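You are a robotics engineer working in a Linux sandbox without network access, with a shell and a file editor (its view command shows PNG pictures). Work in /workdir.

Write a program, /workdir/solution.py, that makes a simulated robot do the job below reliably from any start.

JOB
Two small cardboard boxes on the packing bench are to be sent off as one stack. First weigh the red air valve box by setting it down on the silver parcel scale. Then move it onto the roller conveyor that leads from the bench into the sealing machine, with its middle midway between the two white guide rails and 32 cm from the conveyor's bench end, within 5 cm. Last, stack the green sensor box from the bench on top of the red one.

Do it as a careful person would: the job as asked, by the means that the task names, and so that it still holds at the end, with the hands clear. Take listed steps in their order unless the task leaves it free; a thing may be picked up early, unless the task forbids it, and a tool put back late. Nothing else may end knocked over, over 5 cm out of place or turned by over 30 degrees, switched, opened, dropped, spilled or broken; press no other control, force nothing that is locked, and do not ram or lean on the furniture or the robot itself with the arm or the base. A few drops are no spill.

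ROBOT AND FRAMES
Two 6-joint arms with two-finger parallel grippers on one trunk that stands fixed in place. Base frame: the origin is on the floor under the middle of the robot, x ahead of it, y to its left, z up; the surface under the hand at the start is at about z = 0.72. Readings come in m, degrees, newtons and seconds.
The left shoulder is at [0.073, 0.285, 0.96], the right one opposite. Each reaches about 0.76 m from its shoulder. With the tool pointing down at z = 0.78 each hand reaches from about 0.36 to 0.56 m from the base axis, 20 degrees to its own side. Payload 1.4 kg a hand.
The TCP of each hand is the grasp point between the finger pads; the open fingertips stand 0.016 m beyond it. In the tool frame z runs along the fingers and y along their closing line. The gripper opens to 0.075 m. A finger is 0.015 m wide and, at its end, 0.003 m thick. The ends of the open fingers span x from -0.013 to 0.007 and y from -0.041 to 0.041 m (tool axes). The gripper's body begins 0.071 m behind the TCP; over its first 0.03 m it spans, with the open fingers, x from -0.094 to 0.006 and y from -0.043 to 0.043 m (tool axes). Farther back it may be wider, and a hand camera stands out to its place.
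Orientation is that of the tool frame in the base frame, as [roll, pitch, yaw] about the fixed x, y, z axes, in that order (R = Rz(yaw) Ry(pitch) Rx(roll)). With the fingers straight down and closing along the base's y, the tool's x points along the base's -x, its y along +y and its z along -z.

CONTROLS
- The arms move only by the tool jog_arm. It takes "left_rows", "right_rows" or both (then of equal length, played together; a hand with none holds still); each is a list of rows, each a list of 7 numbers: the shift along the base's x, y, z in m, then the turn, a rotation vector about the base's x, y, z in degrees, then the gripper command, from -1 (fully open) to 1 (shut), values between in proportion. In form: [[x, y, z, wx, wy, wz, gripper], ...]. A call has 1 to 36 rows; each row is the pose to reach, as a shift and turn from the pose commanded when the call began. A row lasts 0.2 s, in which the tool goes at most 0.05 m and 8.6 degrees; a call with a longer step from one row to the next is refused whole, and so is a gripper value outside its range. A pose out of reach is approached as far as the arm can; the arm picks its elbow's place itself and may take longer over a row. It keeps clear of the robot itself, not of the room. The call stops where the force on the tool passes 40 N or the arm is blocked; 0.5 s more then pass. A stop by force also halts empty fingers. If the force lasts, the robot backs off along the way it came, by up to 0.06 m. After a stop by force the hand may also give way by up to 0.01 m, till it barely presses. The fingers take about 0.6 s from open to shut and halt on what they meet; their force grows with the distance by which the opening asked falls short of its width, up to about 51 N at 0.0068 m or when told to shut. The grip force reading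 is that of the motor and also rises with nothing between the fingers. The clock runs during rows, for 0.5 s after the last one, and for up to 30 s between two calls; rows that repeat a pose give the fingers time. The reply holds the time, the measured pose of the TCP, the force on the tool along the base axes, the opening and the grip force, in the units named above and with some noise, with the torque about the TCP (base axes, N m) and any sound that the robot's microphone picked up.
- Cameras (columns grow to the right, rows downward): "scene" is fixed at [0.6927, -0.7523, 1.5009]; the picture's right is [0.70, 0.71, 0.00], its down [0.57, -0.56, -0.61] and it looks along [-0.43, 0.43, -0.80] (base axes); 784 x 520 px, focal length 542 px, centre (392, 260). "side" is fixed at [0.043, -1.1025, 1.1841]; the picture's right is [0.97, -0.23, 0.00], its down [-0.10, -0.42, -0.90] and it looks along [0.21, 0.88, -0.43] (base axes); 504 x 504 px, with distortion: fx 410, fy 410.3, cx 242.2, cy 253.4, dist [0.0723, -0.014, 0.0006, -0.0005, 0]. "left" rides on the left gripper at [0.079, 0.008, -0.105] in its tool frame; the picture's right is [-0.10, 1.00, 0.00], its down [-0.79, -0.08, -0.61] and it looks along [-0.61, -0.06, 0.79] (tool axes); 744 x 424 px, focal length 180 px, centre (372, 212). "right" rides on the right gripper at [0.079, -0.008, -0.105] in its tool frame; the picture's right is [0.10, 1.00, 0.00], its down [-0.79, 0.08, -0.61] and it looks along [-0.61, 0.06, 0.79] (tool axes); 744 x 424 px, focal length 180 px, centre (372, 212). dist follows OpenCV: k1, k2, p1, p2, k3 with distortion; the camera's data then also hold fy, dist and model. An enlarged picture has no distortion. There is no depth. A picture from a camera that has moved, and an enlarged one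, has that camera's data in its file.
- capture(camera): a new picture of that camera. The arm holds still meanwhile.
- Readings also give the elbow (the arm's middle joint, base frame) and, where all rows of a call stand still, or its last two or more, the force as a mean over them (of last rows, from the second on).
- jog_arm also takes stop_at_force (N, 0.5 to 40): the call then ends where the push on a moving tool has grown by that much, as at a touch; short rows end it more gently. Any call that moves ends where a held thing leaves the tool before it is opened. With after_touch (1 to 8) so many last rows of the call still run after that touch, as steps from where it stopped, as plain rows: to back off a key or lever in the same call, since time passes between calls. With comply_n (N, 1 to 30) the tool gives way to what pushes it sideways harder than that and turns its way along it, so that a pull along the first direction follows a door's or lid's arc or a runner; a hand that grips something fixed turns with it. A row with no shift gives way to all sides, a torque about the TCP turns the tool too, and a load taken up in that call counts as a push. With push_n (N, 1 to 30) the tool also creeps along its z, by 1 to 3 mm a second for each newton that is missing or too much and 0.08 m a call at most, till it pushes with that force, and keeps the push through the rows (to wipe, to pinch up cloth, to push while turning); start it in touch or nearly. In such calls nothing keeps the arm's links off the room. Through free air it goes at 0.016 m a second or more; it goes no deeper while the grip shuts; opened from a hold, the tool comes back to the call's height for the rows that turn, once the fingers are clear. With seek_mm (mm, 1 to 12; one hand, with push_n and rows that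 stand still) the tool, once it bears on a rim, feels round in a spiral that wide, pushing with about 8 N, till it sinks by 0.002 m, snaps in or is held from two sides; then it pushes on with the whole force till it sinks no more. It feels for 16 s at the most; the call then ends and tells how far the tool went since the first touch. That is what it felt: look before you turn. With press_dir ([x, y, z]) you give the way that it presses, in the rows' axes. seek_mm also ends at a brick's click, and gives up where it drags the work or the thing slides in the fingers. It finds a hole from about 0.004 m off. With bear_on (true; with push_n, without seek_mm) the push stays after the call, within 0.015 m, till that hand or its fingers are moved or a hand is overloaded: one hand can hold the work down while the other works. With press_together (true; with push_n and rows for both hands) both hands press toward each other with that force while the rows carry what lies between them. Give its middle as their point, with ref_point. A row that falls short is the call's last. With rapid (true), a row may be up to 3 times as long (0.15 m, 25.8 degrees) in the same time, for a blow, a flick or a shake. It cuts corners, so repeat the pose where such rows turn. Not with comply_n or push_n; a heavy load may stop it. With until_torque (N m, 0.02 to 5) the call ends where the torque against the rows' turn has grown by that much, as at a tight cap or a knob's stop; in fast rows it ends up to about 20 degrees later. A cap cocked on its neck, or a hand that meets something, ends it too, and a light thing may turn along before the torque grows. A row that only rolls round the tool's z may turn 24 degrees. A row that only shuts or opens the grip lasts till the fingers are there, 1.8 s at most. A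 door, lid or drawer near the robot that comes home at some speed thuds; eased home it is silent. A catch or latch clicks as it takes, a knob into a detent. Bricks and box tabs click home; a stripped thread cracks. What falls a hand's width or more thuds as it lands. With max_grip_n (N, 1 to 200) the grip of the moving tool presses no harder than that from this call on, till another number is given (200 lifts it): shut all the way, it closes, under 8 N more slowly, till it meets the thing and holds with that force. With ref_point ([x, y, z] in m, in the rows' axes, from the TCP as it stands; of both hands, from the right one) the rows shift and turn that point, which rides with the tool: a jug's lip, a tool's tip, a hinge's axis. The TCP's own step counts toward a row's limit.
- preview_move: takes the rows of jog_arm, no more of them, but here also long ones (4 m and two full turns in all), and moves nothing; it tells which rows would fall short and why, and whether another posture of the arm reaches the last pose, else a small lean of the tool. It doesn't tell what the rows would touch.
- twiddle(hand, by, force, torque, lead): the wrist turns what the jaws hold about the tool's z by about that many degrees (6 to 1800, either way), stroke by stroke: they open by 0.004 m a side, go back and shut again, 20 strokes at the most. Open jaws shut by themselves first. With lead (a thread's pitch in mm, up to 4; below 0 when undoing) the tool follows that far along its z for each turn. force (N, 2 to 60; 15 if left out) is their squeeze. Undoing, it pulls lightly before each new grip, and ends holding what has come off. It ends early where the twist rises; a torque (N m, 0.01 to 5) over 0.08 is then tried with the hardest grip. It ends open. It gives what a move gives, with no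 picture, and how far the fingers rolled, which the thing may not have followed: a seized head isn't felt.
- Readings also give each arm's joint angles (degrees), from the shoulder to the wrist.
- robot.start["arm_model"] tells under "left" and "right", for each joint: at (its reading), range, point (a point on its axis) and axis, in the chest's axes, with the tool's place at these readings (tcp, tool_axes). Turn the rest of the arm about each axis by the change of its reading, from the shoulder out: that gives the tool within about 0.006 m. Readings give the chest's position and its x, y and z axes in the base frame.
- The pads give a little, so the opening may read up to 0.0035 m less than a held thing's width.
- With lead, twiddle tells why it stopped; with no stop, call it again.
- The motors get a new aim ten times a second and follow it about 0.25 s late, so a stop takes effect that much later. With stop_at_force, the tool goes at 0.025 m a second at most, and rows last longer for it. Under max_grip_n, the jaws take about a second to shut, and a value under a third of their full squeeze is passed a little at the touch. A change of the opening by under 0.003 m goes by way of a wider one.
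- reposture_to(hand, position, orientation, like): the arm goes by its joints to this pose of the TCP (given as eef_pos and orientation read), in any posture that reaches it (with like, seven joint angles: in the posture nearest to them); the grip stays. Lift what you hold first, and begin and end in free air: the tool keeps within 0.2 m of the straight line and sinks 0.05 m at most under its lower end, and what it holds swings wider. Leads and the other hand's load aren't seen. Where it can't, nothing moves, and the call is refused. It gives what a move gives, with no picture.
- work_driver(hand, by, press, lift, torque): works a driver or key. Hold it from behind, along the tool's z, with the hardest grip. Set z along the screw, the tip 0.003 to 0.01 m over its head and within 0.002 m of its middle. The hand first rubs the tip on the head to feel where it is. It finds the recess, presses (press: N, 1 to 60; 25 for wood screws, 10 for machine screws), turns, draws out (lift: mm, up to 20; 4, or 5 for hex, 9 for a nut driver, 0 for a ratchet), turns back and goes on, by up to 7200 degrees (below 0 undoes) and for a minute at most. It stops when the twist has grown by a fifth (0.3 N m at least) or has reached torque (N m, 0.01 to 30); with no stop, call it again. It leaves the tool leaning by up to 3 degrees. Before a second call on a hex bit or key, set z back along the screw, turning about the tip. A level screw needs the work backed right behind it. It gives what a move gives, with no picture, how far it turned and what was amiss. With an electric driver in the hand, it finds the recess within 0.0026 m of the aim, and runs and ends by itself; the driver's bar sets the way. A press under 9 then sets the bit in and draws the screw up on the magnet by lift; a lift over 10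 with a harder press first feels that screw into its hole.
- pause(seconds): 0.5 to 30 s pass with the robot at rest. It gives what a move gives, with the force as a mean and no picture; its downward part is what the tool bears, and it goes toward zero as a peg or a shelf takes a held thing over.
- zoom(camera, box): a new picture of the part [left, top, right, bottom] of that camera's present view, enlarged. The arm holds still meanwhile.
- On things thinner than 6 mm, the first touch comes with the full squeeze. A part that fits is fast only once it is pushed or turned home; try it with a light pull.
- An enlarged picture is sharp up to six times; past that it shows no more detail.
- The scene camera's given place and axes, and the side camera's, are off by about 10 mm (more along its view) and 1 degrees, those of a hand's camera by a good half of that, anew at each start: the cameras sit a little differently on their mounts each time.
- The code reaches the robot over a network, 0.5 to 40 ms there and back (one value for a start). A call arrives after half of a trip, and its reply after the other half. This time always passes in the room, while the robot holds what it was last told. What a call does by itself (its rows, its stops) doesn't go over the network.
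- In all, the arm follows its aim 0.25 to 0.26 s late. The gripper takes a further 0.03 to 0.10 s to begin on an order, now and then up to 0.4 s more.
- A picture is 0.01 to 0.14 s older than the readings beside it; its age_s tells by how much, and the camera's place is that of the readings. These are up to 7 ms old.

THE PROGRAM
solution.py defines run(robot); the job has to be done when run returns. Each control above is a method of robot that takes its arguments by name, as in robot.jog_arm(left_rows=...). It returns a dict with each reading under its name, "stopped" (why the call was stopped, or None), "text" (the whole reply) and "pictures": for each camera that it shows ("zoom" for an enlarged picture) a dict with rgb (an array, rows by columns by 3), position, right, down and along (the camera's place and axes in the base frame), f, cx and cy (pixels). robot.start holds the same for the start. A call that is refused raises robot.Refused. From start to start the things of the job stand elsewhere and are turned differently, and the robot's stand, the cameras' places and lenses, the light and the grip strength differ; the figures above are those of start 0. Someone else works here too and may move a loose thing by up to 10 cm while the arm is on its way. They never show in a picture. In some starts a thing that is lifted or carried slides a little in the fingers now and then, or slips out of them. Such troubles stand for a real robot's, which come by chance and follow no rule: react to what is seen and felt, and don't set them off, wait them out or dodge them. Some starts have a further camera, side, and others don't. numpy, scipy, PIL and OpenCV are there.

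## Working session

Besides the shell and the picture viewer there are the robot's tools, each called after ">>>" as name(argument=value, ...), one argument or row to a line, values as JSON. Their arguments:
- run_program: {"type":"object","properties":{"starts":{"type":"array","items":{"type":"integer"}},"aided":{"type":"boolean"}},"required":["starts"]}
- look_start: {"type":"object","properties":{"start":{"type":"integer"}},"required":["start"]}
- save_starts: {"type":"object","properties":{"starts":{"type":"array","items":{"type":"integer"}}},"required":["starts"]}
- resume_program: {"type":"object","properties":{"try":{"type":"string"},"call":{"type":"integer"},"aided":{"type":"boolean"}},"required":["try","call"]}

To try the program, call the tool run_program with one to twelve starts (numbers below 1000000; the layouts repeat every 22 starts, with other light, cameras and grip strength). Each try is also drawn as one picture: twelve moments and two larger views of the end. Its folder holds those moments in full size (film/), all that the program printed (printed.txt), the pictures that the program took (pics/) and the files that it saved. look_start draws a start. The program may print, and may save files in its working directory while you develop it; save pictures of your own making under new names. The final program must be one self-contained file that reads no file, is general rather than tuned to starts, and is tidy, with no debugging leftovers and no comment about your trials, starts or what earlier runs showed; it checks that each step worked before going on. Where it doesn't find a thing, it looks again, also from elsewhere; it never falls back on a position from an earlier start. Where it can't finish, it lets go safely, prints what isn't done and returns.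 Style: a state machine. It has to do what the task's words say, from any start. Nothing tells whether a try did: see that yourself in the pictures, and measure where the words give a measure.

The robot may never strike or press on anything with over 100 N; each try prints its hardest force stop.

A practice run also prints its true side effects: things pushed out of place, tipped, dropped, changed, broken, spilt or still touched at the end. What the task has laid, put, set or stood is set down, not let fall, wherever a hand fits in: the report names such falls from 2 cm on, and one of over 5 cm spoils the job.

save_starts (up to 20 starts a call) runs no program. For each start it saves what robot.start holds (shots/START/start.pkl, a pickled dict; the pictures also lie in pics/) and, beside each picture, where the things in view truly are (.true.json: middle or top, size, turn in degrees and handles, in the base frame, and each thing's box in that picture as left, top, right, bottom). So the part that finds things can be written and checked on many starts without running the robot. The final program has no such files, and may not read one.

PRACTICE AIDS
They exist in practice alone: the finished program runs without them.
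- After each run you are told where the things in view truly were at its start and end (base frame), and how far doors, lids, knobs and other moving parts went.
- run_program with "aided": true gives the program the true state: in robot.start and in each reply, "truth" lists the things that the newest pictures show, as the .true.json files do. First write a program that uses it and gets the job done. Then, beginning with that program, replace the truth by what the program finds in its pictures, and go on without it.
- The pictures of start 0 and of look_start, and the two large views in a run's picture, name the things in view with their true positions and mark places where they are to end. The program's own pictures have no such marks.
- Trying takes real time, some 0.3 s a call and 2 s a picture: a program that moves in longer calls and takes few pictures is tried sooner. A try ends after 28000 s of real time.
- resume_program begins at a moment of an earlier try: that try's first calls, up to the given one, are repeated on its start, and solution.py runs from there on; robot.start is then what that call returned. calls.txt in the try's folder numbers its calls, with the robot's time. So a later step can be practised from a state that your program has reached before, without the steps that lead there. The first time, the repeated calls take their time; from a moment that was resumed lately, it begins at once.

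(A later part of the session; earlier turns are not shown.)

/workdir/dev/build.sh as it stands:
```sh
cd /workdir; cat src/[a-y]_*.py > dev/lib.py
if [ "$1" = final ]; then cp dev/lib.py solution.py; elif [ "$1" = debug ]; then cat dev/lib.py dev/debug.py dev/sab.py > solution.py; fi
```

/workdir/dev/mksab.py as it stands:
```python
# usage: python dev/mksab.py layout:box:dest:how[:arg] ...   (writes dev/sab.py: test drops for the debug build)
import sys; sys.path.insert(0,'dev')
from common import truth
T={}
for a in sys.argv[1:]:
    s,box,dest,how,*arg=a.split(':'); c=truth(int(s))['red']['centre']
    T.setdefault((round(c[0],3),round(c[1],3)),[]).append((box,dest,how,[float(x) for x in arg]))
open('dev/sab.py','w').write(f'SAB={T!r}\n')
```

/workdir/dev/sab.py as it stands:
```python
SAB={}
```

>>> run_program(
  starts=[1124,1043,1112,1058],
)

```text
start 1124: the program ran to its end; ended at 180 s after 144 calls; force stops 0; side effects: none; picture: runs/047_start1124/film.png
truly, at the start (base frame, m): parts pack middle [0.564, -0.245, 0.747], turned 109.0 degrees; parcel scale pan top [0.549, -0.5, 0.74], turned 90.0 degrees; infeed conveyor top [0.075, -0.537, 0.72], turned 90.0 degrees; parts pack middle [0.726, -0.233, 0.742], turned 56.0 degrees; measuring jug middle [0.5, 0.18, 0.794], turned 70.0 degrees; first infeed roller middle [0.358, -0.568, 0.698], turned to 0.0 degrees (shut 0.0, open 360.0); second infeed roller middle [0.297, -0.568, 0.698], turned to 0.0 degrees (shut 0.0, open 360.0); parcel scale middle [0.567, -0.5, 0.731], turned 90.0 degrees; third infeed roller middle [0.235, -0.568, 0.698], turned to 0.0 degrees (shut 0.0, open 360.0); fourth infeed roller middle [0.174, -0.568, 0.698], turned to 0.0 degrees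 (shut 0.0, open 360.0); parcel scale tare button middle [0.653, -0.445, 0.741], slid to -0.0 (shut 0.0, open 0.002); fifth infeed roller middle [0.112, -0.568, 0.698], turned to 0.0 degrees (shut 0.0, open 360.0); sixth infeed roller middle [0.051, -0.568, 0.698], turned to 0.0 degrees (shut 0.0, open 360.0)
truly, at the end (base frame, m): parts pack middle [0.088, -0.534, 0.745], turned 179.0 degrees; parcel scale pan top [0.549, -0.5, 0.74], turned 90.0 degrees; infeed conveyor top [0.075, -0.537, 0.72], turned 90.0 degrees; parts pack middle [0.085, -0.533, 0.79], turned -1.0 degrees; pen pot middle [0.48, 0.59, 0.771], turned 90.0 degrees; measuring jug middle [0.5, 0.18, 0.794], turned 70.0 degrees; second infeed roller middle [0.297, -0.568, 0.698], turned to 0.0 degrees (shut 0.0, open 360.0); third infeed roller middle [0.235, -0.568, 0.698], turned to 0.0 degrees (shut 0.0, open 360.0); first infeed roller middle [0.358, -0.568, 0.698], turned to 0.0 degrees (shut 0.0, open 360.0); fourth infeed roller middle [0.174, -0.568, 0.698], turned to 0.0 degrees (shut 0.0, open 360.0); spray bottle trigger middle [0.646, 0.557, 0.947], turned to -0.0 degrees (shut 0.0, open 20.0); fifth infeed roller middle [0.112, -0.568, 0.698], turned to -0.0 degrees (shut 0.0, open 360.0); parcel scale middle [0.567, -0.5, 0.731], turned 90.0 degrees
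truly, parts that move: first infeed roller turns from 0 (shut) to 360 (open) degrees: 0 at the start, 0 to 0 on the way, 0 at the end; second infeed roller turns from 0 (shut) to 360 (open) degrees: 0 at the start, 0 to 0 on the way, 0 at the end; third infeed roller turns from 0 (shut) to 360 (open) degrees: 0 at the start, 0 to 0 on the way, 0 at the end; fourth infeed roller turns from 0 (shut) to 360 (open) degrees: 0 at the start, 0 to 0 on the way, 0 at the end; parcel scale tare button slides from 0 (shut) to 2 (open) mm: -0 at the start, -0 to -0 on the way, -0 at the end; fifth infeed roller turns from 0 (shut) to 360 (open) degrees: 0 at the start, 0 to 0 on the way, -0 at the end; sixth infeed roller turns from 0 (shut) to 360 (open) degrees: 0 at the start, 0 to 0 on the way, -0 at the end; spray bottle trigger turns from 0 (shut) to 20 (open) degrees: -0 at the start, -0 to -0 on the way, -0 at the end
The red box is weighed.
Done: the red box is weighed and lies on the conveyor, with the green box on top.

start 1043: the program ran to its end; ended at 149 s after 122 calls; force stops 0; side effects: none; picture: runs/047_start1043/film.png
truly, at the start (base frame, m): parts pack middle [0.517, -0.263, 0.747], turned 75.0 degrees; parcel scale pan top [0.562, -0.444, 0.74], turned 90.0 degrees; infeed conveyor top [0.125, -0.537, 0.72], turned 90.0 degrees; parts pack middle [0.683, -0.16, 0.742], turned -100.0 degrees; third infeed roller middle [0.285, -0.568, 0.698], turned to 0.0 degrees (shut 0.0, open 360.0); second infeed roller middle [0.347, -0.568, 0.698], turned to 0.0 degrees (shut 0.0, open 360.0); measuring jug middle [0.55, 0.18, 0.794], turned 70.0 degrees; fourth infeed roller middle [0.224, -0.568, 0.698], turned to 0.0 degrees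 (shut 0.0, open 360.0); first infeed roller middle [0.408, -0.568, 0.698], turned to 0.0 degrees (shut 0.0, open 360.0); fifth infeed roller middle [0.162, -0.568, 0.698], turned to 0.0 degrees (shut 0.0, open 360.0); parcel scale middle [0.58, -0.444, 0.731], turned 90.0 degrees; sixth infeed roller middle [0.101, -0.568, 0.698], turned to 0.0 degrees (shut 0.0, open 360.0); parcel scale tare button middle [0.666, -0.389, 0.741], slid to -0.0 (shut 0.0, open 0.002); seventh infeed roller middle [0.039, -0.568, 0.698], turned to 0.0 degrees (shut 0.0, open 360.0)
truly, at the end (base frame, m): parts pack middle [0.131, -0.531, 0.745], turned 0.0 degrees; parcel scale pan top [0.562, -0.444, 0.74], turned 90.0 degrees; infeed conveyor top [0.125, -0.537, 0.72], turned 90.0 degrees; parts pack middle [0.131, -0.532, 0.79], turned -180.0 degrees; third infeed roller middle [0.285, -0.568, 0.698], turned to 0.0 degrees (shut 0.0, open 360.0); pen pot middle [0.53, 0.59, 0.771], turned 90.0 degrees; fourth infeed roller middle [0.224, -0.568, 0.698], turned to 0.0 degrees (shut 0.0, open 360.0); second infeed roller middle [0.347, -0.568, 0.698], turned to 0.0 degrees (shut 0.0, open 360.0); fifth infeed roller middle [0.162, -0.568, 0.698], turned to -0.0 degrees (shut 0.0, open 360.0); first infeed roller middle [0.408, -0.568, 0.698], turned to 0.0 degrees (shut 0.0, open 360.0); parcel scale middle [0.58, -0.444, 0.731], turned 90.0 degrees; measuring jug middle [0.55, 0.18, 0.794], turned 70.0 degrees; sixth infeed roller middle [0.101, -0.568, 0.698], turned to -0.0 degrees (shut 0.0, open 360.0)
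truly, parts that move: third infeed roller turns from 0 (shut) to 360 (open) degrees: 0 at the start, 0 to 0 on the way, 0 at the end; second infeed roller turns from 0 (shut) to 360 (open) degrees: 0 at the start, 0 to 0 on the way, 0 at the end; fourth infeed roller turns from 0 (shut) to 360 (open) degrees: 0 at the start, 0 to 0 on the way, 0 at the end; first infeed roller turns from 0 (shut) to 360 (open) degrees: 0 at the start, 0 to 0 on the way, 0 at the end; fifth infeed roller turns from 0 (shut) to 360 (open) degrees: 0 at the start, 0 to 0 on the way, -0 at the end; sixth infeed roller turns from 0 (shut) to 360 (open) degrees: 0 at the start, 0 to 0 on the way, -0 at the end; parcel scale tare button slides from 0 (shut) to 2 (open) mm: -0 at the start, -0 to -0 on the way, -0 at the end; seventh infeed roller turns from 0 (shut) to 360 (open) degrees: 0 at the start, 0 to 0 on the way, 0 at the end
The red box is weighed.
Done: the red box is weighed and lies on the conveyor, with the green box on top.

start 1112: the program ran to its end; ended at 207 s after 163 calls; force stops 0; side effects: none; picture: runs/047_start1112/film.png
truly, at the start (base frame, m): parts pack middle [0.485, -0.245, 0.747], turned 114.0 degrees; parcel scale pan top [0.562, -0.482, 0.74], turned 90.0 degrees; infeed conveyor top [0.125, -0.586, 0.72], turned 90.0 degrees; parts pack middle [0.683, -0.16, 0.742], turned -72.0 degrees; measuring jug middle [0.55, 0.13, 0.794], turned 70.0 degrees; parcel scale middle [0.58, -0.482, 0.731], turned 90.0 degrees; second infeed roller middle [0.347, -0.618, 0.698], turned to 0.0 degrees (shut 0.0, open 360.0); third infeed roller middle [0.285, -0.618, 0.698], turned to 0.0 degrees (shut 0.0, open 360.0); first infeed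 roller middle [0.408, -0.618, 0.698], turned to 0.0 degrees (shut 0.0, open 360.0); fourth infeed roller middle [0.224, -0.618, 0.698], turned to 0.0 degrees (shut 0.0, open 360.0); fifth infeed roller middle [0.162, -0.618, 0.698], turned to 0.0 degrees (shut 0.0, open 360.0); parcel scale tare button middle [0.666, -0.427, 0.741], slid to -0.0 (shut 0.0, open 0.002)
truly, at the end (base frame, m): parts pack middle [0.132, -0.592, 0.745], turned 0.0 degrees; parcel scale pan top [0.562, -0.482, 0.74], turned 90.0 degrees; infeed conveyor top [0.125, -0.586, 0.72], turned 90.0 degrees; parts pack middle [0.134, -0.596, 0.79], turned -179.0 degrees; pen pot middle [0.53, 0.54, 0.771], turned 90.0 degrees; parcel scale middle [0.58, -0.482, 0.731], turned 90.0 degrees; third infeed roller middle [0.285, -0.618, 0.698], turned to 0.0 degrees (shut 0.0, open 360.0); fourth infeed roller middle [0.224, -0.618, 0.698], turned to 0.0 degrees (shut 0.0, open 360.0); second infeed roller middle [0.347, -0.618, 0.698], turned to 0.0 degrees (shut 0.0, open 360.0)
truly, parts that move: second infeed roller turns from 0 (shut) to 360 (open) degrees: 0 at the start, 0 to 0 on the way, 0 at the end; third infeed roller turns from 0 (shut) to 360 (open) degrees: 0 at the start, 0 to 0 on the way, 0 at the end; first infeed roller turns from 0 (shut) to 360 (open) degrees: 0 at the start, 0 to 0 on the way, 0 at the end; fourth infeed roller turns from 0 (shut) to 360 (open) degrees: 0 at the start, 0 to 0 on the way, 0 at the end; fifth infeed roller turns from 0 (shut) to 360 (open) degrees: 0 at the start, 0 to 0 on the way, 0 at the end; parcel scale tare button slides from 0 (shut) to 2 (open) mm: -0 at the start, -0 to -0 on the way, -0 at the end; sixth infeed roller turns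 from 0 (shut) to 360 (open) degrees: 0 at the start, 0 to 0 on the way, -0 at the end; seventh infeed roller turns from 0 (shut) to 360 (open) degrees: 0 at the start, 0 to 0 on the way, 0 at the end
carry: stopped in row 10 (right hand): the held thing left the tool; the commanded pose is now the measured one
The red box has left the hand.
The red box is weighed.
Done: the red box is weighed and lies on the conveyor, with the green box on top.

start 1058: the program ran to its end; ended at 201 s after 169 calls; force stops 0; side effects: none; picture: runs/047_start1058/film.png
truly, at the start (base frame, m): parts pack middle [0.564, -0.245, 0.747], turned 109.0 degrees; parcel scale pan top [0.549, -0.5, 0.74], turned 90.0 degrees; infeed conveyor top [0.075, -0.537, 0.72], turned 90.0 degrees; parts pack middle [0.726, -0.233, 0.742], turned 56.0 degrees; first infeed roller middle [0.358, -0.568, 0.698], turned to 0.0 degrees (shut 0.0, open 360.0); second infeed roller middle [0.297, -0.568, 0.698], turned to 0.0 degrees (shut 0.0, open 360.0); third infeed roller middle [0.235, -0.568, 0.698], turned to 0.0 degrees (shut 0.0, open 360.0); measuring jug middle [0.5, 0.18, 0.794], turned 70.0 degrees; parcel scale middle [0.567, -0.5, 0.731], turned 90.0 degrees; fourth infeed roller middle [0.174, -0.568, 0.698], turned to 0.0 degrees (shut 0.0, open 360.0); fifth infeed roller middle [0.112, -0.568, 0.698], turned to 0.0 degrees (shut 0.0, open 360.0); parcel scale tare button middle [0.653, -0.445, 0.741], slid to -0.0 (shut 0.0, open 0.002); sixth infeed roller middle [0.051, -0.568, 0.698], turned to 0.0 degrees (shut 0.0, open 360.0); seventh infeed roller middle [-0.011, -0.568, 0.698], turned to 0.0 degrees (shut 0.0, open 360.0)
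truly, at the end (base frame, m): parts pack middle [0.081, -0.538, 0.745], turned 1.0 degrees; parcel scale pan top [0.549, -0.5, 0.74], turned 90.0 degrees; parts pack middle [0.079, -0.537, 0.79], turned 1.0 degrees; pen pot middle [0.48, 0.59, 0.771], turned 90.0 degrees; measuring jug middle [0.5, 0.18, 0.794], turned 70.0 degrees; second infeed roller middle [0.297, -0.568, 0.698], turned to 0.0 degrees (shut 0.0, open 360.0); third infeed roller middle [0.235, -0.568, 0.698], turned to 0.0 degrees (shut 0.0, open 360.0); first infeed roller middle [0.358, -0.568, 0.698], turned to 0.0 degrees (shut 0.0, open 360.0); fourth infeed roller middle [0.174, -0.568, 0.698], turned to 0.0 degrees (shut 0.0, open 360.0); spray bottle trigger middle [0.646, 0.557, 0.947], turned to -0.0 degrees (shut 0.0, open 20.0); fifth infeed roller middle [0.112, -0.568, 0.698], turned to -0.0 degrees (shut 0.0, open 360.0); parcel scale middle [0.567, -0.5, 0.731], turned 90.0 degrees
truly, parts that move: first infeed roller turns from 0 (shut) to 360 (open) degrees: 0 at the start, 0 to 0 on the way, 0 at the end; second infeed roller turns from 0 (shut) to 360 (open) degrees: 0 at the start, 0 to 0 on the way, 0 at the end; third infeed roller turns from 0 (shut) to 360 (open) degrees: 0 at the start, 0 to 0 on the way, 0 at the end; fourth infeed roller turns from 0 (shut) to 360 (open) degrees: 0 at the start, 0 to 0 on the way, 0 at the end; fifth infeed roller turns from 0 (shut) to 360 (open) degrees: 0 at the start, 0 to 0 on the way, -0 at the end; parcel scale tare button slides from 0 (shut) to 2 (open) mm: -0 at the start, -0 to -0 on the way, -0 at the end; sixth infeed roller turns from 0 (shut) to 360 (open) degrees: 0 at the start, 0 to 0 on the way, 0 at the end;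 seventh infeed roller turns from 0 (shut) to 360 (open) degrees: 0 at the start, 0 to 0 on the way, 0 at the end
The red box is weighed.
Done: the red box is weighed and lies on the conveyor, with the green box on top.
```

```bash
cd /workdir && ls runs | tail -5 && python dev/mksab.py; sh dev/build.sh final && wc -l solution.py && awk 'length>104' solution.py | head && grep -n -i -E "debug|sabot|trial|start [0-9]|pickle|open\(" solution.py | head -20
```

```text
046_start1124
047_start1043
047_start1058
047_start1112
047_start1124
2001 solution.py
```

```bash
cd /workdir && for f in runs/047_*/debug.txt; do echo $f; grep -n -E "draw_nearer|hook" $f | head -8; done
```

```text
runs/047_start1043/debug.txt
124:approach -> draw_nearer drag 3.6 [-137.6  -25.7    0. ] [38.2 -0.2 16.6] [-169.4   50.   180. ]
155:draw_nearer -> choose 
runs/047_start1058/debug.txt
195:approach -> draw_nearer drag 3.9 [-136.5   31.2    0. ] [ 33.5 -15.   24.7] [167.1  60.   90. ]
227:draw_nearer -> choose 
runs/047_start1112/debug.txt
195:approach -> draw_nearer drag 4.0 [-133.1  -43.5    0. ] [35.2 11.5 17.6] [-161.9   50.   180. ]
229:draw_nearer -> choose 
runs/047_start1124/debug.txt
142:approach -> draw_nearer drag 4.0 [-136.4   31.5    0. ] [ 32.9 -15.   25.3] [167.  65.  90.]
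176:draw_nearer -> choose 
```

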